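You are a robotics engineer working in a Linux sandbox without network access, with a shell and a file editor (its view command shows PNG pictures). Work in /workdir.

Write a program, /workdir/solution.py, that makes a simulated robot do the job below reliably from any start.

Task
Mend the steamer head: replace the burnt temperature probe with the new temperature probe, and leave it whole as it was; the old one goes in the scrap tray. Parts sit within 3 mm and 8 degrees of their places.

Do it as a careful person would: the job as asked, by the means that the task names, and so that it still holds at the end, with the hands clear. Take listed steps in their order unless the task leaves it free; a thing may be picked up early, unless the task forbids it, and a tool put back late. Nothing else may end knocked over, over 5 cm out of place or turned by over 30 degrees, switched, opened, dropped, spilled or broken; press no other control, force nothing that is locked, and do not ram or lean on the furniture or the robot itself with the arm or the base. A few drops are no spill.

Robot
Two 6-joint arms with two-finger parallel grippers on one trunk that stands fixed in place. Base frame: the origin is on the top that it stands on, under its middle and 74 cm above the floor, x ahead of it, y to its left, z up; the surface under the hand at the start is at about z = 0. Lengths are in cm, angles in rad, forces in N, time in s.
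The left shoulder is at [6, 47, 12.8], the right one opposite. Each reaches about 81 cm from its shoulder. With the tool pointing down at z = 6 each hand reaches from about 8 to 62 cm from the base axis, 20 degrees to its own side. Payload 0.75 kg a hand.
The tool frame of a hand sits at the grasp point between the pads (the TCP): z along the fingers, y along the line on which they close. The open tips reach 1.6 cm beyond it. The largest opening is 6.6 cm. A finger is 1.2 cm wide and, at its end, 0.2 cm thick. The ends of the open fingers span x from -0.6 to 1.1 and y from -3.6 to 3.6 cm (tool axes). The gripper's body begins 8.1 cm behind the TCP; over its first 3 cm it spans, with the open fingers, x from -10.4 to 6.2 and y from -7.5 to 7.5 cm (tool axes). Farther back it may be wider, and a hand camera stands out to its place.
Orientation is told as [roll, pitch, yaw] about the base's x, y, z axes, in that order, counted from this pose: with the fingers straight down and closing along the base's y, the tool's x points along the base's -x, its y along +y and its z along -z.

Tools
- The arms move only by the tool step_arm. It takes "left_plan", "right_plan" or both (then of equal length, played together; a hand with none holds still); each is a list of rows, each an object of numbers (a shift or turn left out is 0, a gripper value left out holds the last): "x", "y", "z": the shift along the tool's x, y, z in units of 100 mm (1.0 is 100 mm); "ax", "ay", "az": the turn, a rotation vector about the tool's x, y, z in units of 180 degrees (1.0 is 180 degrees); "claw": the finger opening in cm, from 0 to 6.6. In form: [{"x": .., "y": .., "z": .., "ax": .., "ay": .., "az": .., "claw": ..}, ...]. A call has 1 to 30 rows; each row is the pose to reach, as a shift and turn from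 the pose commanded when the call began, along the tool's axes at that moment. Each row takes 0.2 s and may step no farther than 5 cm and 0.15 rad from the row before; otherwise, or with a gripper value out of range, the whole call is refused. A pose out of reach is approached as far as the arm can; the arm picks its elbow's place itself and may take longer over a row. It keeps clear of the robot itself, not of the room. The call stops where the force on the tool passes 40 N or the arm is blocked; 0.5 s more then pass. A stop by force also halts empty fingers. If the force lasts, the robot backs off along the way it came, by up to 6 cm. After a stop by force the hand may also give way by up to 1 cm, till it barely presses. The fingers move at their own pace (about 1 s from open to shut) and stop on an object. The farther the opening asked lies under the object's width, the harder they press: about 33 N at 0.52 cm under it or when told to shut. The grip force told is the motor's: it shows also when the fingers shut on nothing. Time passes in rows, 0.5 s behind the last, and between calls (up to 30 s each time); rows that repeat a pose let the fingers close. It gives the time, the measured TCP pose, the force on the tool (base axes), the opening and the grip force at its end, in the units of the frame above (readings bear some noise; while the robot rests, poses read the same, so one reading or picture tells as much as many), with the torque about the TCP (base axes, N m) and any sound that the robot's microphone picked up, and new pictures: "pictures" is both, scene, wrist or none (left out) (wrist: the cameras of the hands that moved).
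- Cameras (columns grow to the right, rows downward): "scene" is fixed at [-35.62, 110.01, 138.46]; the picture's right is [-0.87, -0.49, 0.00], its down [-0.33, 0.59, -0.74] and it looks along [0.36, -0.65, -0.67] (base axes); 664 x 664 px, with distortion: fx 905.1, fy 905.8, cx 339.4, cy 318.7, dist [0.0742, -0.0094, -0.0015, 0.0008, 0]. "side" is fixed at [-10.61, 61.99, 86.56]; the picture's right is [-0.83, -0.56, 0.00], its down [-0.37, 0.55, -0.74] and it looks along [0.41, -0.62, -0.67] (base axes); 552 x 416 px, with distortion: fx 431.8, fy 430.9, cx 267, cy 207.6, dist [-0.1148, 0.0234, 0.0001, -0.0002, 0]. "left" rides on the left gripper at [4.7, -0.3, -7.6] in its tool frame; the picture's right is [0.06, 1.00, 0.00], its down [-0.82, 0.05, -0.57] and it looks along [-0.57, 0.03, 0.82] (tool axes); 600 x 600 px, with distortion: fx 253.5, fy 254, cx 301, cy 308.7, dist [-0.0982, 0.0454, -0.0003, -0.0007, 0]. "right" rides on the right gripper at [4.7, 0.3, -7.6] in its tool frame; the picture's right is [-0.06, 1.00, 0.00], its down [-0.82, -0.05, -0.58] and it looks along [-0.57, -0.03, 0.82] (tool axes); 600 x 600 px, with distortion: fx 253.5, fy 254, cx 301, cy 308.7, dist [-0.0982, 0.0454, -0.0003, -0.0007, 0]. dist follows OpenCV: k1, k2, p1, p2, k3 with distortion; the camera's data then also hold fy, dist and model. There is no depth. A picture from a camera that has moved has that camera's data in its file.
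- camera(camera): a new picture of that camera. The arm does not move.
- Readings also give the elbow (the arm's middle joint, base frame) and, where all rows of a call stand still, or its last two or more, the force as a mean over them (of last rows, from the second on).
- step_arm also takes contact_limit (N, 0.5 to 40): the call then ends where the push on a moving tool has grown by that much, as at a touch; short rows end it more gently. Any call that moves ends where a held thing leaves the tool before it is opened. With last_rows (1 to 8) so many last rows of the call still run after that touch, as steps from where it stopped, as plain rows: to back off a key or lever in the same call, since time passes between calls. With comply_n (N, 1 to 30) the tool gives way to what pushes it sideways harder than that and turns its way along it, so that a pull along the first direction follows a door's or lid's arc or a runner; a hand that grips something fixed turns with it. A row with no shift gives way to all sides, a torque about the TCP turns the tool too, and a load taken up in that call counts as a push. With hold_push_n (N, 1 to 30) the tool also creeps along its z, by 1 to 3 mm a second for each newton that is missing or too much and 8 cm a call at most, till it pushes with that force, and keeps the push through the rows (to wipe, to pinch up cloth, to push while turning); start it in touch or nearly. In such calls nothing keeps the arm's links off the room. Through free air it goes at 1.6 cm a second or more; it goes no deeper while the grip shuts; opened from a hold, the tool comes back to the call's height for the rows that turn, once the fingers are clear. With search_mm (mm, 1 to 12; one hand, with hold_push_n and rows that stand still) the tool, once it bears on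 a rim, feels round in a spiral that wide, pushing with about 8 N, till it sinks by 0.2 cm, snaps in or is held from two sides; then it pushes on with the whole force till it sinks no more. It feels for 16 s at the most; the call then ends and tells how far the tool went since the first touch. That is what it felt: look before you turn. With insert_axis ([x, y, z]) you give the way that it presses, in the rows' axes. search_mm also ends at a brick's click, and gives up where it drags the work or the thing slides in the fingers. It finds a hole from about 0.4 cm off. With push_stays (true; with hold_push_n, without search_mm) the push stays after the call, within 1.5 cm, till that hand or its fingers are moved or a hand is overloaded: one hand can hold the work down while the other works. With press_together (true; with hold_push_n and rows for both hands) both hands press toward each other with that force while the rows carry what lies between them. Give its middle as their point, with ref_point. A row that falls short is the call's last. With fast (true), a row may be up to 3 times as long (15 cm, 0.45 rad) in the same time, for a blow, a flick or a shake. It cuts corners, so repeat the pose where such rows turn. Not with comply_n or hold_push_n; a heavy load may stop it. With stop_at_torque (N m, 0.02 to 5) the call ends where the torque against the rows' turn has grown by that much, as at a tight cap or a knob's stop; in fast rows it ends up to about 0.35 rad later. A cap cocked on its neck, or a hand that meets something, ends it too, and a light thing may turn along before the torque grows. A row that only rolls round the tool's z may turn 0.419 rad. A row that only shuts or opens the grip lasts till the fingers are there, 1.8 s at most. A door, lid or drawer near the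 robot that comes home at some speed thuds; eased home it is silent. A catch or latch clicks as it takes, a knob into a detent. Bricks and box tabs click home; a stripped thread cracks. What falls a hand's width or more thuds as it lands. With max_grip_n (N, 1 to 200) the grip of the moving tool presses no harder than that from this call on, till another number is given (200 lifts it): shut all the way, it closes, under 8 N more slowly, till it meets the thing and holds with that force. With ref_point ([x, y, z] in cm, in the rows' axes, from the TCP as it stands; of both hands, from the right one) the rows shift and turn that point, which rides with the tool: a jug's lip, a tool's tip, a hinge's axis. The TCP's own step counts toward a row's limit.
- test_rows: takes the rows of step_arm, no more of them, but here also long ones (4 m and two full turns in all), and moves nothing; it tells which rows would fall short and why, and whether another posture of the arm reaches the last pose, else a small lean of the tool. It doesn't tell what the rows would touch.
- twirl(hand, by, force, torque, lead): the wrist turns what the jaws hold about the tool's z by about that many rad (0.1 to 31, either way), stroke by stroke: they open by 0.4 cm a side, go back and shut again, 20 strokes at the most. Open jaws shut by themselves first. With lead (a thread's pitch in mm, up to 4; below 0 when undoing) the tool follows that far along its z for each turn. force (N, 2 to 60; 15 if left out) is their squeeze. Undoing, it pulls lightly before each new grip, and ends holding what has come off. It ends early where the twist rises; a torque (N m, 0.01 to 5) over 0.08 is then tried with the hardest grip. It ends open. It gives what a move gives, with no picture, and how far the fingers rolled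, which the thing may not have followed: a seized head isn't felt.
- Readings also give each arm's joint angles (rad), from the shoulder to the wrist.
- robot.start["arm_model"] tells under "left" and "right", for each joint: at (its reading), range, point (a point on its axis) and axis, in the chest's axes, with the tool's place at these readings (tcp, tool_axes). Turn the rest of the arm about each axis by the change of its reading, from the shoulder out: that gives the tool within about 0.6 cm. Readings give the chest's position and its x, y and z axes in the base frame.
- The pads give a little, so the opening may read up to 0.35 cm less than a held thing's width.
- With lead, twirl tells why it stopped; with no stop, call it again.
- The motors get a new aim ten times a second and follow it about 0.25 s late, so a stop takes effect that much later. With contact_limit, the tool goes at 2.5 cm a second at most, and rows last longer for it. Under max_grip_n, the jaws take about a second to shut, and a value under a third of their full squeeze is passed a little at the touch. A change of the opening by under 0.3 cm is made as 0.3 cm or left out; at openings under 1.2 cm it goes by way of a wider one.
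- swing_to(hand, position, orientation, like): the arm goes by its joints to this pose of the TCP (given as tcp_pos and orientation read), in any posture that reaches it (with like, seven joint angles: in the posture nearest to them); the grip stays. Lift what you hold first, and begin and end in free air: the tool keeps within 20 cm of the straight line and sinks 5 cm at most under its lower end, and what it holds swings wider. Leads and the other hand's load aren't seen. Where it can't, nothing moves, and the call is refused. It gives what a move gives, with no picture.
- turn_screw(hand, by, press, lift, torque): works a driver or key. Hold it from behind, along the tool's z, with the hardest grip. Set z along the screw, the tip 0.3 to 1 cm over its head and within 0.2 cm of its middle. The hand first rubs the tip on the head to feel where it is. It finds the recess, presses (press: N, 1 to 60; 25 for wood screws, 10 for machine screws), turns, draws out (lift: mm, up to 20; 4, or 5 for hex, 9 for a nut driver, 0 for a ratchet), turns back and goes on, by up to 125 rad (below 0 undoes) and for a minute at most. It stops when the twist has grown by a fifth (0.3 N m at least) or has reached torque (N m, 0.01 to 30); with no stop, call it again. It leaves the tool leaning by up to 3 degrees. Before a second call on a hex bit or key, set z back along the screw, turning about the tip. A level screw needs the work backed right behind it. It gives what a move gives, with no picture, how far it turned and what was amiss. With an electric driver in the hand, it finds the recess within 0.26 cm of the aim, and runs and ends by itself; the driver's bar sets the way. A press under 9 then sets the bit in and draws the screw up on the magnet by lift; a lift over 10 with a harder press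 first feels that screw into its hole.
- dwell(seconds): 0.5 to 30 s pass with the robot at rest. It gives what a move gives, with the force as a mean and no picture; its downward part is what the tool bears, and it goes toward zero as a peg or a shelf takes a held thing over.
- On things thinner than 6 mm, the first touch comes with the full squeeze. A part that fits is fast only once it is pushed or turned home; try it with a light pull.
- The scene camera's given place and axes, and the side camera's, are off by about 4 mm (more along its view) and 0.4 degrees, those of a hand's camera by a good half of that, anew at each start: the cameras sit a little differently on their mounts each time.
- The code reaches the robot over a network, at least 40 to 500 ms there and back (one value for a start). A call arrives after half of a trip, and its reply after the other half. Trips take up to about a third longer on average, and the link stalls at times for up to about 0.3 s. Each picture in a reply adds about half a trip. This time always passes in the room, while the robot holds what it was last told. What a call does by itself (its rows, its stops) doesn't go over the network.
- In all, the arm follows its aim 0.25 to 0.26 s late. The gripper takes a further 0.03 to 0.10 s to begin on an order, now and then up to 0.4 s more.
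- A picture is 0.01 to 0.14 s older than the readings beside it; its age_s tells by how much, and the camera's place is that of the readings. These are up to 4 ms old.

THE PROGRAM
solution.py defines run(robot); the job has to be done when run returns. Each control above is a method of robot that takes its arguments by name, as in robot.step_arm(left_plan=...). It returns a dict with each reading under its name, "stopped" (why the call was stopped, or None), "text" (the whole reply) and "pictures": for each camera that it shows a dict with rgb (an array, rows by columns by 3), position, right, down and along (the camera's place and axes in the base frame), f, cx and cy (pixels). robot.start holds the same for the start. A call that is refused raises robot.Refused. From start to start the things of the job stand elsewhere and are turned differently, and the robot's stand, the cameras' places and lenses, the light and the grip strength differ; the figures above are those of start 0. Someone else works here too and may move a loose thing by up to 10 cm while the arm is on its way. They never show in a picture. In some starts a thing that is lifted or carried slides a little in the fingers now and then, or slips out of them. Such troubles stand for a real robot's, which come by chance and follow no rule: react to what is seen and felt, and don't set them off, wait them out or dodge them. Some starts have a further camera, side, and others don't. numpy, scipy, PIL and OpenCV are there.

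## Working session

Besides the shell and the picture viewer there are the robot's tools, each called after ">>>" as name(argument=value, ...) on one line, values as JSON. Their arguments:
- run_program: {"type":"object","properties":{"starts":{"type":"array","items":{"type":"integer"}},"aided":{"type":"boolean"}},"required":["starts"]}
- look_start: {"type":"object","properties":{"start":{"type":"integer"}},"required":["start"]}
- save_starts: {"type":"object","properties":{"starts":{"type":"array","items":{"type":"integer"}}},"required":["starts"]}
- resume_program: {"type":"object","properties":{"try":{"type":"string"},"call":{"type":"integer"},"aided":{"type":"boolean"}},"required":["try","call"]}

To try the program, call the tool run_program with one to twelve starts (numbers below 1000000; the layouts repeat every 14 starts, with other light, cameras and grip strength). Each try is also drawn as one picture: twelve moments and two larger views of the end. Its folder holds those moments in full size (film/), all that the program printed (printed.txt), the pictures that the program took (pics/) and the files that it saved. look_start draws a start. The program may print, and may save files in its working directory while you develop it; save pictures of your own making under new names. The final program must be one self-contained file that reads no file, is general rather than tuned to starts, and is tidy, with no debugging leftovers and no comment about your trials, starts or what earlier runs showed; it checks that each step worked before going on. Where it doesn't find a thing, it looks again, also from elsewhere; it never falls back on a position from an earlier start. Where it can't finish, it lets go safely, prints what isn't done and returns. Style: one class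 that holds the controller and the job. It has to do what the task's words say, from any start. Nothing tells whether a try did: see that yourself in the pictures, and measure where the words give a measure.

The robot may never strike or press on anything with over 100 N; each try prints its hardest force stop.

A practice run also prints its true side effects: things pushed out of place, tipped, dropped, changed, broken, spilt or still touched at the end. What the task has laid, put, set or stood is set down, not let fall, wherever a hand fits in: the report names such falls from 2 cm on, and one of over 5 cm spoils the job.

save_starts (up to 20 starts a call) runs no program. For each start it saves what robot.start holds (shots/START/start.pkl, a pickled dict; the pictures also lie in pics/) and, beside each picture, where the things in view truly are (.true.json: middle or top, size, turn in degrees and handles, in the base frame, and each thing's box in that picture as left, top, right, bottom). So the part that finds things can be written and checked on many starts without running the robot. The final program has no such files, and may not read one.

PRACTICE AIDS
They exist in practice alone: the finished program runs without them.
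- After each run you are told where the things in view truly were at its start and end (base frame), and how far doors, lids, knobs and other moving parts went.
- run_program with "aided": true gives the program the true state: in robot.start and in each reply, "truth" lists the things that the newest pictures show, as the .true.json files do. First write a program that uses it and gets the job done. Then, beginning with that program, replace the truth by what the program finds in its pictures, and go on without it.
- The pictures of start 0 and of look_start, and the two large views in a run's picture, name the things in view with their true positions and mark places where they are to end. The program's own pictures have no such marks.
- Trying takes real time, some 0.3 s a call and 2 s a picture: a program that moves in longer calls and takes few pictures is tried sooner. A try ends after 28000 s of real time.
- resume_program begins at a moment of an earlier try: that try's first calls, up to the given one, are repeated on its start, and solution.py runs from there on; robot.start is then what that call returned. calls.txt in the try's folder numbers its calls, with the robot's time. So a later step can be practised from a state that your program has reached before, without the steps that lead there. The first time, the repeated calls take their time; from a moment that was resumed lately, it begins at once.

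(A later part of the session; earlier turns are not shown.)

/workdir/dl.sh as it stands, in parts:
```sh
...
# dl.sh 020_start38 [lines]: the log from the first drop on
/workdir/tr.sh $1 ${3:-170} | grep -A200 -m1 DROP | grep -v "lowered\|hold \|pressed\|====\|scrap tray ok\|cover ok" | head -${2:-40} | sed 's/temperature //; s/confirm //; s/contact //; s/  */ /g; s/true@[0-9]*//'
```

>>> run_program(starts=[2005,2002,300,301,302,303,304,305], aided=true)

```text
start 2005: the program ran to its end; ended at 828 s after 432 calls; force stops 2, the hardest at 112 N; side effects: none; picture: runs/025_start2005/film.png
truly, at the start (base frame, cm): head cover middle [31.6, -20.7, 6.7], turned -90.0 degrees; head scrap top [23.5, -42.1, 0.4], turned -102.0 degrees; machine base middle [35.1, 45.0, 2.3], turned -90.0 degrees; scrap tray middle [23.5, -42.1, 1.1], turned -102.0 degrees; wiring chart middle [63.5, 45.0, 13.3], turned -90.0 degrees; steamer head leaflet middle [58.0, -32.4, 13.3], turned -88.0 degrees; red lead middle [36.9, 24.5, 0.3]; red plug middle [28.0, 26.6, 0.7], turned 90.0 degrees; red plug middle [28.0, 22.4, 0.7], turned 90.0 degrees; green plug middle [28.0, 18.1, 0.7], turned 90.0 degrees; green lead middle [36.9, 16.0, 0.3]; green plug middle [28.0, 13.9, 0.7], turned 90.0 degrees
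truly, at the end (base frame, cm): head cover middle [31.6, -20.7, 6.7], turned -90.0 degrees; burnt temperature probe middle [23.7, -42.0, 2.8], turned -97.0 degrees; head scrap top [23.7, -42.1, 0.4], turned -102.0 degrees; machine base middle [35.1, 45.0, 2.3], turned -90.0 degrees; wiring chart middle [63.5, 45.0, 13.3], turned -90.0 degrees; probe holder middle [36.0, -0.5, 1.2], turned -124.0 degrees; steamer head leaflet middle [58.0, -32.4, 13.3], turned -88.0 degrees; scrap tray middle [23.7, -42.1, 1.1], turned -102.0 degrees; red lead middle [36.9, 24.5, 0.3]; red plug middle [28.0, 26.6, 0.7], turned 90.0 degrees; red plug middle [28.0, 22.4, 0.7], turned 90.0 degrees; green plug middle [28.0, 18.1, 0.7], turned 90.0 degrees; green lead middle [36.9, 16.0, 0.3]; green plug middle [28.0, 13.9, 0.7], turned 90.0 degrees
On the way to take off the cover: a part slipped out of the fingers.
On the way to press on the contact cap: the hand met something on its way.
On the way to press on the contact cap: the contact cap does not go home.
The head is mended.

start 2002: the program ran to its end; ended at 498 s after 243 calls; force stops 0; side effects: none; picture: runs/025_start2002/film.png
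truly, at the start (base frame, cm): new temperature probe middle [46.0, -1.9, 2.4], turned 42.0 degrees; head cover middle [31.6, -20.7, 6.7], turned -90.0 degrees; head scrap top [21.7, -42.0, 0.4], turned -96.0 degrees; machine base middle [35.1, 45.0, 2.3], turned -90.0 degrees; scrap tray middle [21.7, -42.0, 1.1], turned -96.0 degrees; wiring chart middle [63.5, 45.0, 13.3], turned -90.0 degrees; steamer head leaflet middle [54.9, -32.0, 13.3], turned -96.0 degrees; red lead middle [36.9, 24.5, 0.3]; red plug middle [28.0, 26.6, 0.7], turned 90.0 degrees; red plug middle [28.0, 22.4, 0.7], turned 90.0 degrees; green plug middle [28.0, 18.1, 0.7], turned 90.0 degrees; green lead middle [36.9, 16.0, 0.3]; green plug middle [28.0, 13.9, 0.7], turned 90.0 degrees; probe holder middle [38.4, 1.8, 1.2], turned -105.0 degrees
truly, at the end (base frame, cm): new temperature probe middle [31.6, -21.1, 3.8], turned 60.0 degrees; head cover middle [31.6, -20.7, 6.7], turned -90.0 degrees; burnt temperature probe middle [22.1, -41.8, 2.8], turned -91.0 degrees; head scrap top [21.8, -42.0, 0.4], turned -97.0 degrees; machine base middle [35.1, 45.0, 2.3], turned -90.0 degrees; wiring chart middle [63.5, 45.0, 13.3], turned -90.0 degrees; steamer head leaflet middle [54.9, -32.0, 13.3], turned -96.0 degrees; scrap tray middle [21.8, -42.0, 1.1], turned -97.0 degrees; probe holder middle [38.4, 1.8, 1.2], turned -105.0 degrees; red lead middle [36.9, 24.5, 0.3]; red plug middle [28.0, 26.6, 0.7], turned 90.0 degrees; red plug middle [28.0, 22.4, 0.7], turned 90.0 degrees; green plug middle [28.0, 18.1, 0.7], turned 90.0 degrees; green lead middle [36.9, 16.0, 0.3]; green plug middle [28.0, 13.9, 0.7], turned 90.0 degrees
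The head is mended.

start 300: the program ran to its end; ended at 395 s after 222 calls; force stops 0; side effects: none; picture: runs/025_start300/film.png
truly, at the start (base frame, cm): new temperature probe middle [42.5, -4.6, 2.4], turned 109.0 degrees; head cover middle [31.6, -20.7, 6.7], turned -90.0 degrees; head scrap top [25.5, -41.5, 0.4], turned -113.0 degrees; machine base middle [35.1, 45.0, 2.3], turned -90.0 degrees; wiring chart middle [63.5, 45.0, 13.3], turned -90.0 degrees; red lead middle [36.9, 24.6, 0.3]; red plug middle [28.0, 26.6, 0.7], turned 90.0 degrees; scrap tray middle [25.5, -41.5, 1.1], turned -113.0 degrees; red plug middle [28.0, 22.4, 0.7], turned 90.0 degrees; green plug middle [28.0, 18.1, 0.7], turned 90.0 degrees; green lead middle [36.9, 16.0, 0.3]; steamer head leaflet middle [56.3, -25.3, 13.3], turned -91.0 degrees; green plug middle [28.0, 13.9, 0.7], turned 90.0 degrees
truly, at the end (base frame, cm): new temperature probe middle [31.6, -21.0, 3.8], turned 108.0 degrees; head cover middle [31.6, -20.7, 6.7], turned -90.0 degrees; burnt temperature probe middle [25.7, -41.3, 2.8], turned -91.0 degrees; head scrap top [25.5, -41.5, 0.4], turned -113.0 degrees; machine base middle [35.1, 45.0, 2.3], turned -90.0 degrees; wiring chart middle [63.5, 45.0, 13.3], turned -90.0 degrees; steamer head leaflet middle [56.3, -25.3, 13.3], turned -91.0 degrees; red lead middle [36.9, 24.6, 0.3]; red plug middle [28.0, 26.6, 0.7], turned 90.0 degrees; scrap tray middle [25.5, -41.5, 1.1], turned -113.0 degrees; red plug middle [28.0, 22.4, 0.7], turned 90.0 degrees; probe holder middle [29.7, 3.6, 1.2], turned -55.0 degrees; green plug middle [28.0, 18.1, 0.7], turned 90.0 degrees; green lead middle [36.9, 16.0, 0.3]; green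 plug middle [28.0, 13.9, 0.7], turned 90.0 degrees
The head is mended.

start 301: the program ran to its end; ended at 444 s after 231 calls; force stops 0; side effects: none; picture: runs/025_start301/film.png
truly, at the start (base frame, cm): new temperature probe middle [32.3, 5.7, 2.4], turned -87.0 degrees; head cover middle [31.6, -20.7, 6.7], turned -90.0 degrees; head scrap top [26.6, -45.1, 0.4], turned -85.0 degrees; machine base middle [35.1, 45.0, 2.3], turned -90.0 degrees; wiring chart middle [63.5, 45.0, 13.3], turned -90.0 degrees; red lead middle [36.9, 24.6, 0.3]; red plug middle [28.0, 26.6, 0.7], turned 90.0 degrees; red plug middle [28.0, 22.4, 0.7], turned 90.0 degrees; scrap tray middle [26.6, -45.1, 1.1], turned -85.0 degrees; green plug middle [28.0, 18.1, 0.7], turned 90.0 degrees; green lead middle [36.9, 16.0, 0.3]; green plug middle [28.0, 13.9, 0.7], turned 90.0 degrees; probe holder middle [22.4, -3.2, 1.2], turned -71.0 degrees
truly, at the end (base frame, cm): new temperature probe middle [31.6, -20.9, 3.8], turned -90.0 degrees; head cover middle [31.6, -20.7, 6.7], turned -90.0 degrees; burnt temperature probe middle [26.9, -44.9, 2.8], turned -95.0 degrees; head scrap top [26.8, -45.1, 0.4], turned -85.0 degrees; machine base middle [35.1, 45.0, 2.3], turned -90.0 degrees; wiring chart middle [63.5, 45.0, 13.3], turned -90.0 degrees; red lead middle [36.9, 24.6, 0.3]; red plug middle [28.0, 26.6, 0.7], turned 90.0 degrees; probe holder middle [22.4, -3.2, 1.2], turned -71.0 degrees; steamer head leaflet middle [58.6, -9.2, 13.3], turned -79.0 degrees; red plug middle [28.0, 22.4, 0.7], turned 90.0 degrees; scrap tray middle [26.8, -45.1, 1.1], turned -85.0 degrees; green plug middle [28.0, 18.1, 0.7], turned 90.0 degrees; green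 lead middle [36.9, 16.0, 0.3]; green plug middle [28.0, 13.9, 0.7], turned 90.0 degrees
The head is mended.

start 302: the program ran to its end; ended at 400 s after 211 calls; force stops 0; side effects: none; picture: runs/025_start302/film.png
truly, at the start (base frame, cm): new temperature probe middle [26.1, 7.0, 2.4], turned 12.0 degrees; head cover middle [31.6, -20.7, 6.7], turned -90.0 degrees; head scrap top [24.9, -42.8, 0.4], turned -104.0 degrees; machine base middle [35.1, 45.0, 2.3], turned -90.0 degrees; scrap tray middle [24.9, -42.8, 1.1], turned -104.0 degrees; wiring chart middle [63.5, 45.0, 13.3], turned -90.0 degrees; steamer head leaflet middle [55.1, -26.0, 13.3], turned -87.0 degrees; red lead middle [36.9, 24.6, 0.3]; red plug middle [28.0, 26.6, 0.7], turned 90.0 degrees; red plug middle [28.0, 22.4, 0.7], turned 90.0 degrees; green plug middle [28.0, 18.1, 0.7], turned 90.0 degrees; green lead middle [36.9, 16.0, 0.3]
truly, at the end (base frame, cm): new temperature probe middle [31.6, -20.9, 3.8], turned 11.0 degrees; head cover middle [31.6, -20.7, 6.7], turned -90.0 degrees; burnt temperature probe middle [25.0, -42.5, 2.8], turned -89.0 degrees; head scrap top [24.9, -42.8, 0.4], turned -104.0 degrees; machine base middle [35.1, 45.0, 2.3], turned -90.0 degrees; steamer head leaflet middle [55.1, -26.0, 13.3], turned -87.0 degrees; probe holder middle [27.1, -0.8, 1.2], turned -103.0 degrees; wiring chart middle [63.5, 45.0, 13.3], turned -90.0 degrees; scrap tray middle [24.9, -42.8, 1.1], turned -104.0 degrees; red lead middle [36.9, 24.6, 0.3]; red plug middle [28.0, 26.6, 0.7], turned 90.0 degrees; red plug middle [28.0, 22.4, 0.7], turned 90.0 degrees; green plug middle [28.0, 13.9, 0.7], turned 90.0 degrees; green plug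 middle [28.0, 18.1, 0.7], turned 90.0 degrees; green lead middle [36.9, 16.0, 0.3]
The head is mended.

start 303: the program ran to its end; ended at 418 s after 260 calls; force stops 0; side effects: none; picture: runs/025_start303/film.png
truly, at the start (base frame, cm): new temperature probe middle [35.3, -2.1, 2.4], turned 122.0 degrees; head cover middle [31.6, -20.7, 6.7], turned -90.0 degrees; head scrap top [23.7, -44.5, 0.4], turned -113.0 degrees; machine base middle [35.1, 45.0, 2.3], turned -90.0 degrees; wiring chart middle [63.5, 45.0, 13.3], turned -90.0 degrees; scrap tray middle [23.7, -44.5, 1.1], turned -113.0 degrees; steamer head leaflet middle [56.4, -22.7, 13.3], turned -104.0 degrees; red lead middle [36.9, 24.5, 0.3]; red plug middle [28.0, 26.6, 0.7], turned 90.0 degrees; red plug middle [28.0, 22.4, 0.7], turned 90.0 degrees; green plug middle [28.0, 18.1, 0.7], turned 90.0 degrees; green lead middle [36.9, 16.0, 0.3]
truly, at the end (base frame, cm): new temperature probe middle [31.6, -21.0, 3.8], turned 116.0 degrees; head cover middle [31.6, -20.7, 6.7], turned -90.0 degrees; burnt temperature probe middle [24.0, -44.2, 2.8], turned -90.0 degrees; head scrap top [24.0, -44.5, 0.4], turned -113.0 degrees; machine base middle [35.1, 45.0, 2.3], turned -90.0 degrees; steamer head leaflet middle [56.4, -22.7, 13.3], turned -104.0 degrees; wiring chart middle [63.5, 45.0, 13.3], turned -90.0 degrees; probe holder middle [26.5, 1.3, 1.2], turned -67.0 degrees; scrap tray middle [24.0, -44.5, 1.1], turned -113.0 degrees; red lead middle [36.9, 24.5, 0.3]; red plug middle [28.0, 26.6, 0.7], turned 90.0 degrees; red plug middle [28.0, 22.4, 0.7], turned 90.0 degrees; green plug middle [28.0, 18.1, 0.7], turned 90.0 degrees; green lead middle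 [36.9, 16.0, 0.3]; green plug middle [28.0, 13.9, 0.7], turned 90.0 degrees
On the way to press on the cover: a part slipped out of the fingers.
The head is mended.

start 304: the program ran to its end; ended at 408 s after 219 calls; force stops 0; side effects: none; picture: runs/025_start304/film.png
truly, at the start (base frame, cm): new temperature probe middle [37.4, 0.1, 2.4], turned 154.0 degrees; head cover middle [31.6, -20.7, 6.7], turned -90.0 degrees; head scrap top [23.3, -44.0, 0.4], turned -100.0 degrees; machine base middle [35.1, 45.0, 2.3], turned -90.0 degrees; scrap tray middle [23.3, -44.0, 1.1], turned -100.0 degrees; wiring chart middle [63.5, 45.0, 13.3], turned -90.0 degrees; red lead middle [36.9, 24.5, 0.3]; red plug middle [28.0, 26.6, 0.7], turned 90.0 degrees; red plug middle [28.0, 22.4, 0.7], turned 90.0 degrees; green plug middle [28.0, 18.1, 0.7], turned 90.0 degrees; green lead middle [36.9, 16.0, 0.3]; steamer head leaflet middle [56.7, -14.5, 13.3], turned -82.0 degrees; green plug middle [28.0, 13.9, 0.7], turned 90.0 degrees
truly, at the end (base frame, cm): new temperature probe middle [31.6, -21.1, 3.8], turned 161.0 degrees; head cover middle [31.6, -20.7, 6.7], turned -90.0 degrees; burnt temperature probe middle [23.7, -43.8, 2.8], turned -96.0 degrees; head scrap top [23.5, -44.0, 0.4], turned -100.0 degrees; machine base middle [35.1, 45.0, 2.3], turned -90.0 degrees; wiring chart middle [63.5, 45.0, 13.3], turned -90.0 degrees; steamer head leaflet middle [56.7, -14.5, 13.3], turned -82.0 degrees; red lead middle [36.9, 24.5, 0.3]; scrap tray middle [23.5, -44.0, 1.1], turned -100.0 degrees; red plug middle [28.0, 26.6, 0.7], turned 90.0 degrees; probe holder middle [22.8, 3.3, 1.2], turned -66.0 degrees; red plug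 middle [28.0, 22.4, 0.7], turned 90.0 degrees; green plug middle [28.0, 18.1, 0.7], turned 90.0 degrees; green lead middle [36.9, 16.0, 0.3]; green plug middle [28.0, 13.9, 0.7], turned 90.0 degrees
The head is mended.

start 305: the program ran to its end; ended at 407 s after 224 calls; force stops 0; side effects: none; picture: runs/025_start305/film.png
truly, at the start (base frame, cm): new temperature probe middle [27.1, -2.0, 2.4], turned -112.0 degrees; head cover middle [31.6, -20.7, 6.7], turned -90.0 degrees; head scrap top [25.2, -42.8, 0.4], turned -78.0 degrees; machine base middle [35.1, 45.0, 2.3], turned -90.0 degrees; scrap tray middle [25.2, -42.8, 1.1], turned -78.0 degrees; wiring chart middle [63.5, 45.0, 13.3], turned -90.0 degrees; red lead middle [36.9, 24.5, 0.3]; red plug middle [28.0, 26.6, 0.7], turned 90.0 degrees; red plug middle [28.0, 22.4, 0.7], turned 90.0 degrees; steamer head leaflet middle [58.7, -12.2, 13.3], turned -101.0 degrees; green plug middle [28.0, 18.1, 0.7], turned 90.0 degrees; green lead middle [36.9, 16.0, 0.3]; green plug middle [28.0, 13.9, 0.7], turned 90.0 degrees
truly, at the end (base frame, cm): head cover middle [31.6, -20.7, 6.7], turned -90.0 degrees; burnt temperature probe middle [25.7, -42.7, 2.8], turned -88.0 degrees; head scrap top [25.3, -42.8, 0.4], turned -78.0 degrees; machine base middle [35.1, 45.0, 2.3], turned -90.0 degrees; wiring chart middle [63.5, 45.0, 13.3], turned -90.0 degrees; steamer head leaflet middle [58.7, -12.2, 13.3], turned -101.0 degrees; probe holder middle [35.0, 0.9, 1.2], turned -124.0 degrees; scrap tray middle [25.3, -42.8, 1.1], turned -78.0 degrees; red lead middle [36.9, 24.5, 0.3]; red plug middle [28.0, 26.6, 0.7], turned 90.0 degrees; red plug middle [28.0, 22.4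, 0.7], turned 90.0 degrees; green plug middle [28.0, 18.1, 0.7], turned 90.0 degrees; green lead middle [36.9, 16.0, 0.3]; green plug middle [28.0, 13.9, 0.7], turned 90.0 degrees
The head is mended.
```

```bash
cd /workdir; sed -n '/==== press on the contact cap/,/==== press on the cover/p' runs/025_start2005/log.txt | grep -v "fix jump" | sed 's/confirm //; s/contact //; s/  */ /g; s/stopped in row//; s/(right hand): the force on the tool passed its limit//; s/true@[0-9]*//; s/change//' | cut -c1-190 | head -64
```

```text
182 ==== press on the cap t 344.9
188 cap ok [0.63, 0.52] [ 31.74 -16.97 3.79] tilt 21 yaw -89 |  [31.7, -17.0, 3.8] 21 -89.0
194 taken cap 1.99 slant 0.37 yaw 1.58 [ 31.75 -16.99 3.72] tilt 21 yaw -89 |  [31.8, -17.0, 3.7] 20 -89.0
200 hold 0.16  [ 0.13 0.04 -0.08] [-0.7 0.5 0.7] [ 31.66 -20.98 9.18] tilt 1 yaw -91 |  [31.6, -20.9, 9.1] 2 -91.0
205 lowered to -0.27
206 hold 0.00  [ 0. -0. 0.] [-0.2 0.1 -0.6] [ 31.55 -20.85 7.04] tilt 0 yaw -90 |  [31.5, -20.8, 7.0] 0 -90.0
209 lowered to 1.19
210 hold 0.84  [-0.76 -0.06 -0.34] [ 1.4 -17.1 -1. ] [ 31.68 -20.84 6.1 ] tilt 17 yaw -88 |  [31.7, -20.8, 6.0] 16 -89.0
214 hold 0.30  [-0. -0.02 0.3 ] [-0. 5.3 -0.3] [ 31.66 -20.61 8.88] tilt 5 yaw -90 |  [31.6, -20.8, 9.1] 3 -91.0
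220 lowered to -0.02
221 hold 0.35  [ 0.31 0.03 -0.15] [-1.1 5.2 0.8] [ 31.62 -20.88 7.48] tilt 5 yaw -91 |  [31.6, -21.1, 7.8] 4 -91.0
224 !! t 422.0 None  3  at 40 N (the reading at [ 31.93 -21.62 6.41]
224 lowered to 1.43
225 hold 1.24  [-0.1 0.01 -1.24] [ -0.2 -14.2 2.1] [ 31.69 -21.11 7.26] tilt 14 yaw -92 |  [31.7, -20.6, 6.9] 31 -93.0
229 hold 0.25  [ 0.15 0.01 -0.2 ] [0.2 0.1 0.3] [ 31.68 -20.58 9.47] tilt 1 yaw -90 |  [31.7, -20.1, 8.7] 15 -90.0
230 !! t 434.1 None  3  at 112 N (the readin at [ 32.3 -21.02 8.31]
230 MISHAP the hand met something on its way 
239 lowered to 0.84
249 cap NO [0.2, 0.25] [ 31.63 -16.45 4.15] tilt 0 yaw -90 |  [31.8, -17.0, 3.8] 28 -89.0
257 cap ok [0.58, 0.67] [ 31.83 -17.12 3.85] tilt 27 yaw -90 |  [31.8, -17.0, 3.8] 28 -89.0
262 taken cap 1.99 slant 0.48 yaw 1.59 [ 31.8 -17.08 3.8 ] tilt 27 yaw -89 |  [32.0, -17.0, 3.9] 27 -89.0
268 hold 2.09  [ 2.03 -0.02 -0.53] [ 0.2 37.9 -0.2] [ 31.59 -21.81 9.16] tilt 39 yaw -91 |  [31.6, -21.8, 9.2] 39 -89.0
272 hold 0.50  [-0.09 -0. 0.49] [ 0. -1.7 -0. ] [ 31.66 -20.3 9.15] tilt 2 yaw -90 |  [31.6, -20.5, 9.5] 1 -88.0
281 lowered to -0.09
282 hold 0.43  [ 0.1 0.01 -0.42] [-0. 3.1 0. ] [ 31.53 -20.95 7.44] tilt 3 yaw -90 |  [31.6, -20.9, 7.5] 3 -89.0
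286 hold 0.44  [-0.1 -0.01 0.42] [ 0.1 -3. -0.1] [ 31.47 -20.45 8.9 ] tilt 3 yaw -90 |  [31.5, -20.7, 9.3] 0 -89.0
291 lowered to 0.02
292 hold 0.43  [ 0.09 0.01 -0.42] [-0. 2.7 0. ] [ 31.62 -20.78 7.61] tilt 3 yaw -90 |  [31.7, -20.8, 7.7] 3 -89.0
296 hold 0.43  [-0.1 -0.01 0.42] [ 0.1 -2.7 -0.1] [ 31.41 -20.63 8.94] tilt 3 yaw -90 |  [31.5, -20.9, 9.3] 0 -89.0
301 lowered to -0.05
302 hold 0.43  [ 0.1 0.01 -0.42] [-0. 2.9 0. ] [ 31.68 -21.19 7.53] tilt 3 yaw -90 |  [31.7, -21.2, 7.6] 3 -89.0
306 hold 0.43  [-0.09 -0. 0.42] [-0. -2.7 0. ] [ 31.64 -20.64 8.84] tilt 3 yaw -90 |  [31.7, -20.9, 9.2] 1 -89.0
314 lowered to -0.14
315 hold 0.43  [ 0.09 0.01 -0.42] [-0. 2.6 0.1] [ 31.72 -21.06 7.46] tilt 3 yaw -90 |  [31.8, -21.1, 7.6] 3 -89.0
319 hold 0.43  [-0.1 -0.01 0.42] [ 0.1 -3. -0.1] [ 31.28 -20.55 8.88] tilt 3 yaw -90 |  [31.3, -20.8, 9.3] 1 -89.0
326 lowered to -0.19
327 hold 0.43  [ 0.1 0.01 -0.42] [-0.1 2.9 0.2] [ 31.46 -21.07 7.42] tilt 3 yaw -90 |  [31.5, -21.1, 7.5] 3 -89.0
329 MISHAP the cap does not go home 
339 lowered to -0.20
349 cap NO [0.21, 0.29] [ 31.61 -16.36 3.11] tilt 0 yaw -90 |  [31.8, -17.1, 3.8] 24 -91.0
357 cap ok [0.62, 0.5] [ 31.76 -17.15 3.77] tilt 23 yaw -92 |  [31.8, -17.1, 3.8] 24 -91.0
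362 taken cap 1.99 slant 0.40 yaw 1.55 [ 31.76 -17.16 3.78] tilt 23 yaw -92 |  [31.8, -17.0, 3.8] 24 -91.0
368 hold 0.07  [-0.03 0.02 -0.06] [-0.4 -2. -0.3] [ 31.63 -21. 9.18] tilt 2 yaw -90 |  [31.6, -21.0, 9.1] 1 -90.0
376 lowered to -0.10
377 hold 0.34  [-0.29 -0.01 0.17] [ 0.2 -2.8 -1. ] [ 31.64 -20.75 7.09] tilt 3 yaw -89 |  [31.6, -20.9, 7.2] 1 -90.0
384 !! t 742.0 snap None at [ 31.82 -21.45 5.17]
385 lowered to -0.16
386 pressed True [ 0.02 0.04 -0.16] []
393 cap ok [0.76, 0.69] [ 31.61 -20.8 4.55] tilt 0 yaw -91 |  [31.6, -20.8, 4.6] 0 -91.0
393 ==== press on the cover t 759.4
```

```bash
cd /workdir; ls src dev; wc -l src/*.py; cat mk.sh; cat src/f_steps.py
```

```text
dev:
ba.pkl
ba.py
ba2.pkl
ba2.py
base.py
c1.py
final_v1.py
fing.pkl
fing.py
g1.py
g2.py
g3.py
g4.py
g5.py
g6.py
g7.py
h1.py
h1r.py
h2.py
h3.py
k1.py
k2.py
k3.py
k4.py
k5.py
k6.py
k7.py
k8.py
k9.py
off.py
r1.py
r10.py
r11.py
r12.py
r13.py
r14.py
r2.py
r3.py
r4.py
r5.py
r6.py
r7.py
r8.py
r9.py
stiff.py
sub.py
t1.py
t2.py
t3.py
t4.py
t5.py
t6.py
tail.py
v1.py
vis.py
w1.py
x1.py
x10.py
x2.py
x3.py
x4.py
x5.py
x6.py
x7.py
x8.py
x9.py
y1.py
y2.py
zoom.py

src:
a_geo.py
b_shapes.py
c_pics.py
d_arm.py
e_job.py
f_steps.py
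   88 src/a_geo.py
  264 src/b_shapes.py
  271 src/c_pics.py
  228 src/d_arm.py
  145 src/e_job.py
  328 src/f_steps.py
 1324 total
#!/bin/bash
cd /workdir; if [ -z "$1" ]; then cat src/[a-z]_*.py > solution.py; else cat src/[a-z]_*.py dev/tail.py dev/$1.py > solution.py; fi; python3 -m py_compile solution.py
    # ---- handling

    def ground(self, points):
        """The height of what lies under the points: the table, the head, its cover or the tray."""
        things = {head_height: self.head, cover_height: self.cover.pose, tray_height: self.tray.pose}
        return np.max([height(carry(inv(pose), points))
                       for height, pose in things.items() if pose is not None], 0)

    def clash(self, part, tcp, opening):
        """How many points of the fingers would lie in other things at a pose; those of the
        gripper's body count many times."""
        local = hand_points(opening)
        points = carry(tcp, local)
        inside = (points[:, 2] < self.ground(points) - .2) & (part is not self.cover)
        for other in (self.cap, self.old, self.new):
            if other is not part and other.pose is not None:
                inside |= within(other.profile + (.2, 0), carry(inv(other.pose), points))
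        return inside @ np.where(local[:, 2] < -5, 50, 1)

    def can_hold(self, part, tcp, room):
        return not self.clash(part, tcp, part.width + room) and self.reaches(tcp)

    def grips(self, part, leans, spins, goals):
        """The ways to grip a part and to hold it so at one of the goals, each with its effort.
        The hand's leans from the part's axis come in order of preference; spins are about it."""
        for (rank, lean), spin, shift in product(enumerate(leans), spins, (0, -.7, .7)):
            pose, turn, sideways = part.pose, frame(turn=spin * Z), abs(np.sin(lean))
            grip = hand_pose((part.grip + shift * sideways) * Z, lean=lean) @ frame(.42 * sideways * Z)
            if part.profile is PROBE:
                axis = pose[:3, 2]
                pose = axes_frame(pose[:3, 3], np.cross(axis, Z) + .1 * X * axis[2], axis) @ turn
            else:
                grip = turn @ grip
            tcp = pose @ grip
            if slant(tcp) < 1 and -.55 < heading(tcp) < 2.65:
                misses = sum(norm(gap(tcp, miss) / np.repeat((1.2, .5), 3)) < 1 for miss in part.misses)
                cost = effort(tcp) + .2 * rank + abs(shift) + 3 * misses
                for goal, room in product(goals, (2, 1, .6)):
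                    if slant(goal @ grip) < 1:
                        yield SimpleNamespace(effort=cost + effort(goal @ grip) + 2 / room, pose=pose,
                                              grip=grip, goal=goal, opening=part.width + room)

    def plan(self, part, leans, spins, goals):
        """The easiest of the grips that have room, else of those that only graze; or None."""
        # Far out the arm stands higher than it reckons, so a part may seem sunk into the table.
        sunk = max(.6 - carry(part.pose, part.middle)[2], 0)
        grips = sorted(self.grips(part, leans, spins, goals), key=lambda plan: plan.effort)
        for grazes, plan in product((0, 4, 10), grips):
            tcp = raised(plan.pose @ plan.grip, sunk)
            way = [tcp @ frame(-back * Z) for back in (0, 2, 4.5)]
            if (all(self.clash(part, pose, plan.opening) <= grazes for pose in way)
                    and all(map(self.reaches, [*way, raised(tcp, 6)]))
                    and self.can_hold(part, plan.goal @ plan.grip, 1)):
                return plan

    def take(self, part, plan):
        """Grip a part as planned, looking at it once more on the way."""
        if not plan:
            raise Mishap(f'the hand cannot get at the {part.name}')
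        part.pose, grip = plan.pose, plan.grip
        part.misses += (part.pose @ grip,)
        self.travel(part.pose @ grip @ frame(-4.5 * Z), claw=plan.opening)
        self.settle(part.pose @ grip @ frame(-2.6 * Z), tolerance=.2)
        found = self.refit(part, self.look(), part.pose)
        if found.share > part.share:
            part.pose = found.pose
        elif beyond(RIM_OUT, carry(inv(self.head) @ part.pose, [part.middle])) > 0:
            raise Mishap(f'the {part.name} is not where it was')
        self.settle(part.pose @ grip, 1, .12)
        self.fingers(0)
        if abs(self.opening - part.width) > .3:
            self.fingers(plan.opening)
            raise Mishap(f'the {part.name} was not gripped')
        hold = inv(self.tcp) @ part.pose
        hold = axes_frame(hold[:3, 3], hold[:3, 0], hold[:3, 2] * [1, 0, 1])
        hold[1, 3] = 0  # the pads centre and square what they close on
        self.held, self.hold, part.seated, part.misses = part, hold, False, ()

    def check_hold(self):
        """Look how the part now sits in the fingers; gives how far it has shifted there."""
        part, view = self.held, self.look()
        pads, before = view.tcp @ frame(TIPS - Z), view.tcp @ self.hold
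        if part is self.new and unit(gap(view.camera, pads)[:3]) @ before[:3, 2] > .96:
            return 0  # seen end on, it shows too little to go by
        guesses = [raised(pads @ frame(turn=turn * Y) @ inv(pads) @ before, -slide)
                   for turn in (0, -.2, .2, -.4, .4) for slide in (0, .6)]
        play = .1 if part.profile is PROBE else .2
        fits = [fit([view], part.edges, guess, (play, .06, .25, .02, .3 * play, .03), 7, pads, 3)
                for guess in guesses]
        for found in fits:
            found.hits /= 1 + 2 * norm(gap(found.pose, before)[3:])  # small turns are likelier
        found = best(fits, part.share)
        if not found:
            raise Mishap(f'the {part.name} does not sit well in the fingers')
        pose = frame(NEAR_ERROR * gap(view.camera, pads)[:3]) @ found.pose
        self.hold = inv(view.tcp) @ pose
        return norm(gap(pose, before)[:3])

    def holding_at(self, pose):
        """The TCP pose that brings the held part to pose."""
        return pose @ inv(self.hold)

    def lift(self):
        """Draw the held part straight up, off its seat if it has one, to its carrying height."""
        start = self.tcp
        for rise in np.arange(.7, 2.6, .3):
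            self.move(raised(start, rise), free=False)
            if self.tcp[2, 3] > start[2, 3] + .45:
                break
        else:
            raise Mishap(f'the {self.held.name} does not come off')
        self.move(raised(start, max(self.held.aloft - (start @ self.hold)[2, 3], .7)), 1.5)

    def bring(self, goal):
        """Right the lifted part, and carry it to over goal."""
        aloft, pose = self.held.aloft, self.tcp @ self.hold
        if self.held.profile is PROBE and norm(gap(goal, pose)[3:]) > 1.2:
            self.move(hand_pose((*carry(self.tcp, TIPS)[:2], aloft + 2.8)), 2)
        elif pose[:3, 2] @ goal[:3, 2] < .99:
            self.move(self.holding_at(axes_frame(pose[:3, 3], pose[:3, 0], goal[:3, 2])), 2)
        self.move(self.holding_at(raised(goal, aloft - goal[2, 3])), 2)

    def fetch(self, part, plan):
        self.take(part, plan)
        if part is self.cover:
            self.head_edges = None
        self.lift()
        self.bring(plan.goal)

    def release(self):
        part, self.held = self.held, None
        self.relax()
        part.pose = self.tcp @ self.hold
        self.fingers(part.width + 1.4)
        self.move(self.tcp @ frame(-3.5 * Z), 1)

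    def set_down(self, pose):
        self.settle(self.holding_at(raised(pose, 1.3)), 1.5, .25)
        self.lower(self.holding_at(pose), 1)
        self.release()

    def offer(self, pose, depth):
        """Line the held part up over its seat and feel it that deep in; true if it got there."""
        self.settle(self.holding_at(raised(pose, depth + 1)), 1.5, .25)
        if self.check_hold() > .6:
            return False
        if not self.can_hold(self.held, self.holding_at(pose), .5):
            raise Mishap(f'the {self.held.name} needs a new grip')
        self.settle(self.holding_at(raised(pose, depth + .35)), 1, .1, self.hold[:3, 3])
        if depth > 1 and self.lower(self.holding_at(raised(pose, depth - .8)), 0) > .3:
            return False
        if self.held is self.cap and self.check_hold() > .4:
            return False
        height = self.lower(self.holding_at(pose), .6)
        if height < .4 or self.held is self.new:
            return height < 1
        self.check_hold()
        return (self.tcp @ self.hold)[2, 3] - pose[2, 3] < .7

    def seat(self, pose, depth, snaps):
        """Put the held part into its seat, press it till it snaps if it does so, and let go."""
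        part = self.held
        for shift in (0 * Y, 0 * Y, Y, -Y, X, -X):
            self.heard, aim = '', pose @ frame(.15 * shift)
            if self.offer(aim, depth) and (not snaps or self.press(self.holding_at(aim), 34)):
                part.seated = True
                self.release()
                part.pose = pose
                return
            self.lift()
        raise Mishap(f'the {part.name} does not go home')

    def back_off(self):
        """Set down what is held, at its resting place if the way there is free, and raise the hand."""
        part = self.held
        if self.empty_handed():
            self.held, part.pose, self.album = None, self.tcp @ self.hold, []
            if part is not self.cover:
                part.pose = frame((*part.pose[:2, 3], self.ground(part.pose[None, :3, 3])[0]))
        elif part and part.rest is not None:
            rest, part.rest = part.rest, None
            self.lift()
            self.bring(rest)
            self.set_down(rest)
        elif part:
            self.lower(self.tcp, 9)
            self.release()
        self.relax()
        self.fingers(min(max(self.opening, 2.6), 6.6))
        self.move(raised(self.tcp, max(13 - carry(self.tcp, TIPS)[2], 1)), 1.5, free=False)

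    def at_home(self, part, shift):
        """Whether a part is within that shift of its seat, and square to it."""
        pose = inv(part.home) @ part.pose
        angle = tilt(pose) if part.profile is PROBE else norm(gap(pose, np.eye(4))[3:])
        return norm(carry(pose, part.middle) - part.middle) < shift and angle < .13

    # ---- the steps: each looks, and gives True if it sees its work done; else it acts

    def remove_cover(self):
        cover = self.cover
        if cover.pose is not cover.home:
            pose = inv(self.head) @ self.locate(cover)
            if tilt(pose) < .1 and beyond(RIM_OUT, carry(pose, COVER_TOP[:, 0])).min() > 0:
                self.head_edges = open_head_edges
                return True
        cover.rest = self.head @ COVER_PARK
        self.fetch(cover, self.plan(cover, COVER_LEANS, COVER_SPINS, [cover.rest]))
        self.set_down(cover.rest)

    def remove_cap(self):
        cap = self.cap
        axis = carry(inv(self.head) @ self.locate(cap), np.outer(range(5), Z))
        if norm(axis[:, :2], axis=1).min() > 1.8:
            return True
        self.park_cap()

    def park_cap(self):
        """Stand the cap in the shell between the bore and its terminal. If it has fallen over,
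        it can only be raised part of the way in one grip."""
        cap = self.cap
        cap.rest = self.head @ CAP_PARK
        fallen = tilt(cap.pose) > 1.3
        leans, angles = ([1.3, 1.1, 1.6, .9], [.8]) if fallen else (CAP_LEANS, [0, .2, .4])
        goals = [cap.rest @ frame(1.48 * np.sin(angle) * Z, angle * X) for angle in angles]
        plan = self.plan(cap, leans, CAP_SPINS, goals)
        self.fetch(cap, plan)
        self.set_down(plan.goal)
        cap.pose = cap.rest @ frame((0, -.5, .55), .38 * X)  # its wires push it over

    def scrap_old_probe(self):
        old, tray = self.old, self.tray
        self.locate(tray)
        areas = (scrap_area(view, self.refit(tray, view, tray.pose).pose) for view in self.album[-2:])
        if old.pose is not old.home and min(areas) > .3:
            return True
        x, y, z = carry(inv(tray.pose) @ self.locate(old), old.middle)
        if abs(x) < 4.7 and abs(y) < 3.5 and z < 3.3:
            return True
        goals = [frame(tray.pose[:3, 3] + TRAY_FLOOR_Z * Z) @ pose
                 for pose in [np.eye(4), *lying(Y), *lying(-Y)]]
        plan = self.plan(old, [0, *FISHING_LEANS, .3, -.3, .6, -.6], PROBE_SPINS, goals)
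        self.fetch(old, plan)
        place = tray.pose[:3, 3]
        if self.refit(tray, self.look(), tray.pose).share < tray.share:
            plan.goal = frame(self.locate(tray)[:3, 3] - place) @ plan.goal
            self.bring(plan.goal)
        self.set_down(plan.goal)

    def fit_new_probe(self):
        new = self.new
        self.locate(new)
        if self.at_home(new, .4):
            return True
        plan = (self.plan(new, [-.3, -.45, -.15, 0, -.6, -.75], PROBE_SPINS, [new.home])
                or self.plan(new, [.67], PROBE_SPINS, [new.home @ frame(turn=-2.2 * Z)]))
        if plan:
            new.rest = plan.pose
            self.fetch(new, plan)
            self.seat(plan.goal, BORE_Z - PROBE_SEAT_Z, False)
        else:
            # It has fallen: lay it on the parked cover, where the hand can come at it aslant.
            bench = frame(carry(self.locate(self.cover), (0, 6.3, TOP_Z)))
            plan = self.plan(new, FISHING_LEANS, PROBE_SPINS, [bench @ pose for pose in lying(-X)])
            new.rest = None
            self.fetch(new, plan)
            self.set_down(plan.goal)

    def refit_cap(self):
        cap = self.cap
        self.locate(cap)
        if cap.seated and self.at_home(cap, .35):
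            return True
        if tilt(cap.pose) > .65:
            return self.park_cap()
        cap.rest = self.head @ CAP_PARK
        self.fetch(cap, self.plan(cap, CAP_LEANS, CAP_SPINS, [cap.home]))
        self.seat(cap.home, 3.55, True)

    def refit_cover(self):
        cover = self.cover
        self.locate(cover)
        if cover.seated and self.at_home(cover, .6):
            return True
        cover.rest = self.head @ COVER_PARK
        self.fetch(cover, self.plan(cover, COVER_LEANS, COVER_SPINS, [cover.home]))
        self.seat(cover.home, .5, True)

    def run(self):
        steps = [(self.survey, 'find the steamer head'),
                 (self.remove_cover, 'take off the cover'),
                 (self.remove_cap, 'pull off the contact cap'),
                 (self.scrap_old_probe, 'put the burnt probe in the scrap tray'),
                 (self.fit_new_probe, 'put in the new probe'),
                 (self.refit_cap, 'press on the contact cap'),
                 (self.refit_cover, 'press on the cover')]
        while steps and self.carry_out(*steps[0]):
            steps.pop(0)
        self.get_clear()
        above = raised(self.tcp, 8)
        if self.reaches(above):
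            with suppress(Mishap):
                self.move(above)
        print('Not done: ' + '; '.join(text for _, text in steps) if steps else 'The head is mended.')

    def carry_out(self, step, text):
        """Repeat a step till it sees its work done, or till one mishap keeps coming back."""
        mishaps = []
        for _ in range(14):
            try:
                if step():
                    return True
            except (Mishap, np.linalg.LinAlgError, cv2.error) as mishap:
                print(f'On the way to {text}: {mishap}.')
                self.get_clear()
                mishaps.append(str(mishap))
                if mishaps.count(str(mishap)) > 3:
                    break
        return False

    def get_clear(self):
        for _ in range(3):
            with suppress(Mishap):
                return self.back_off()


def run(robot):
    ProbeSwap(robot).run()
```

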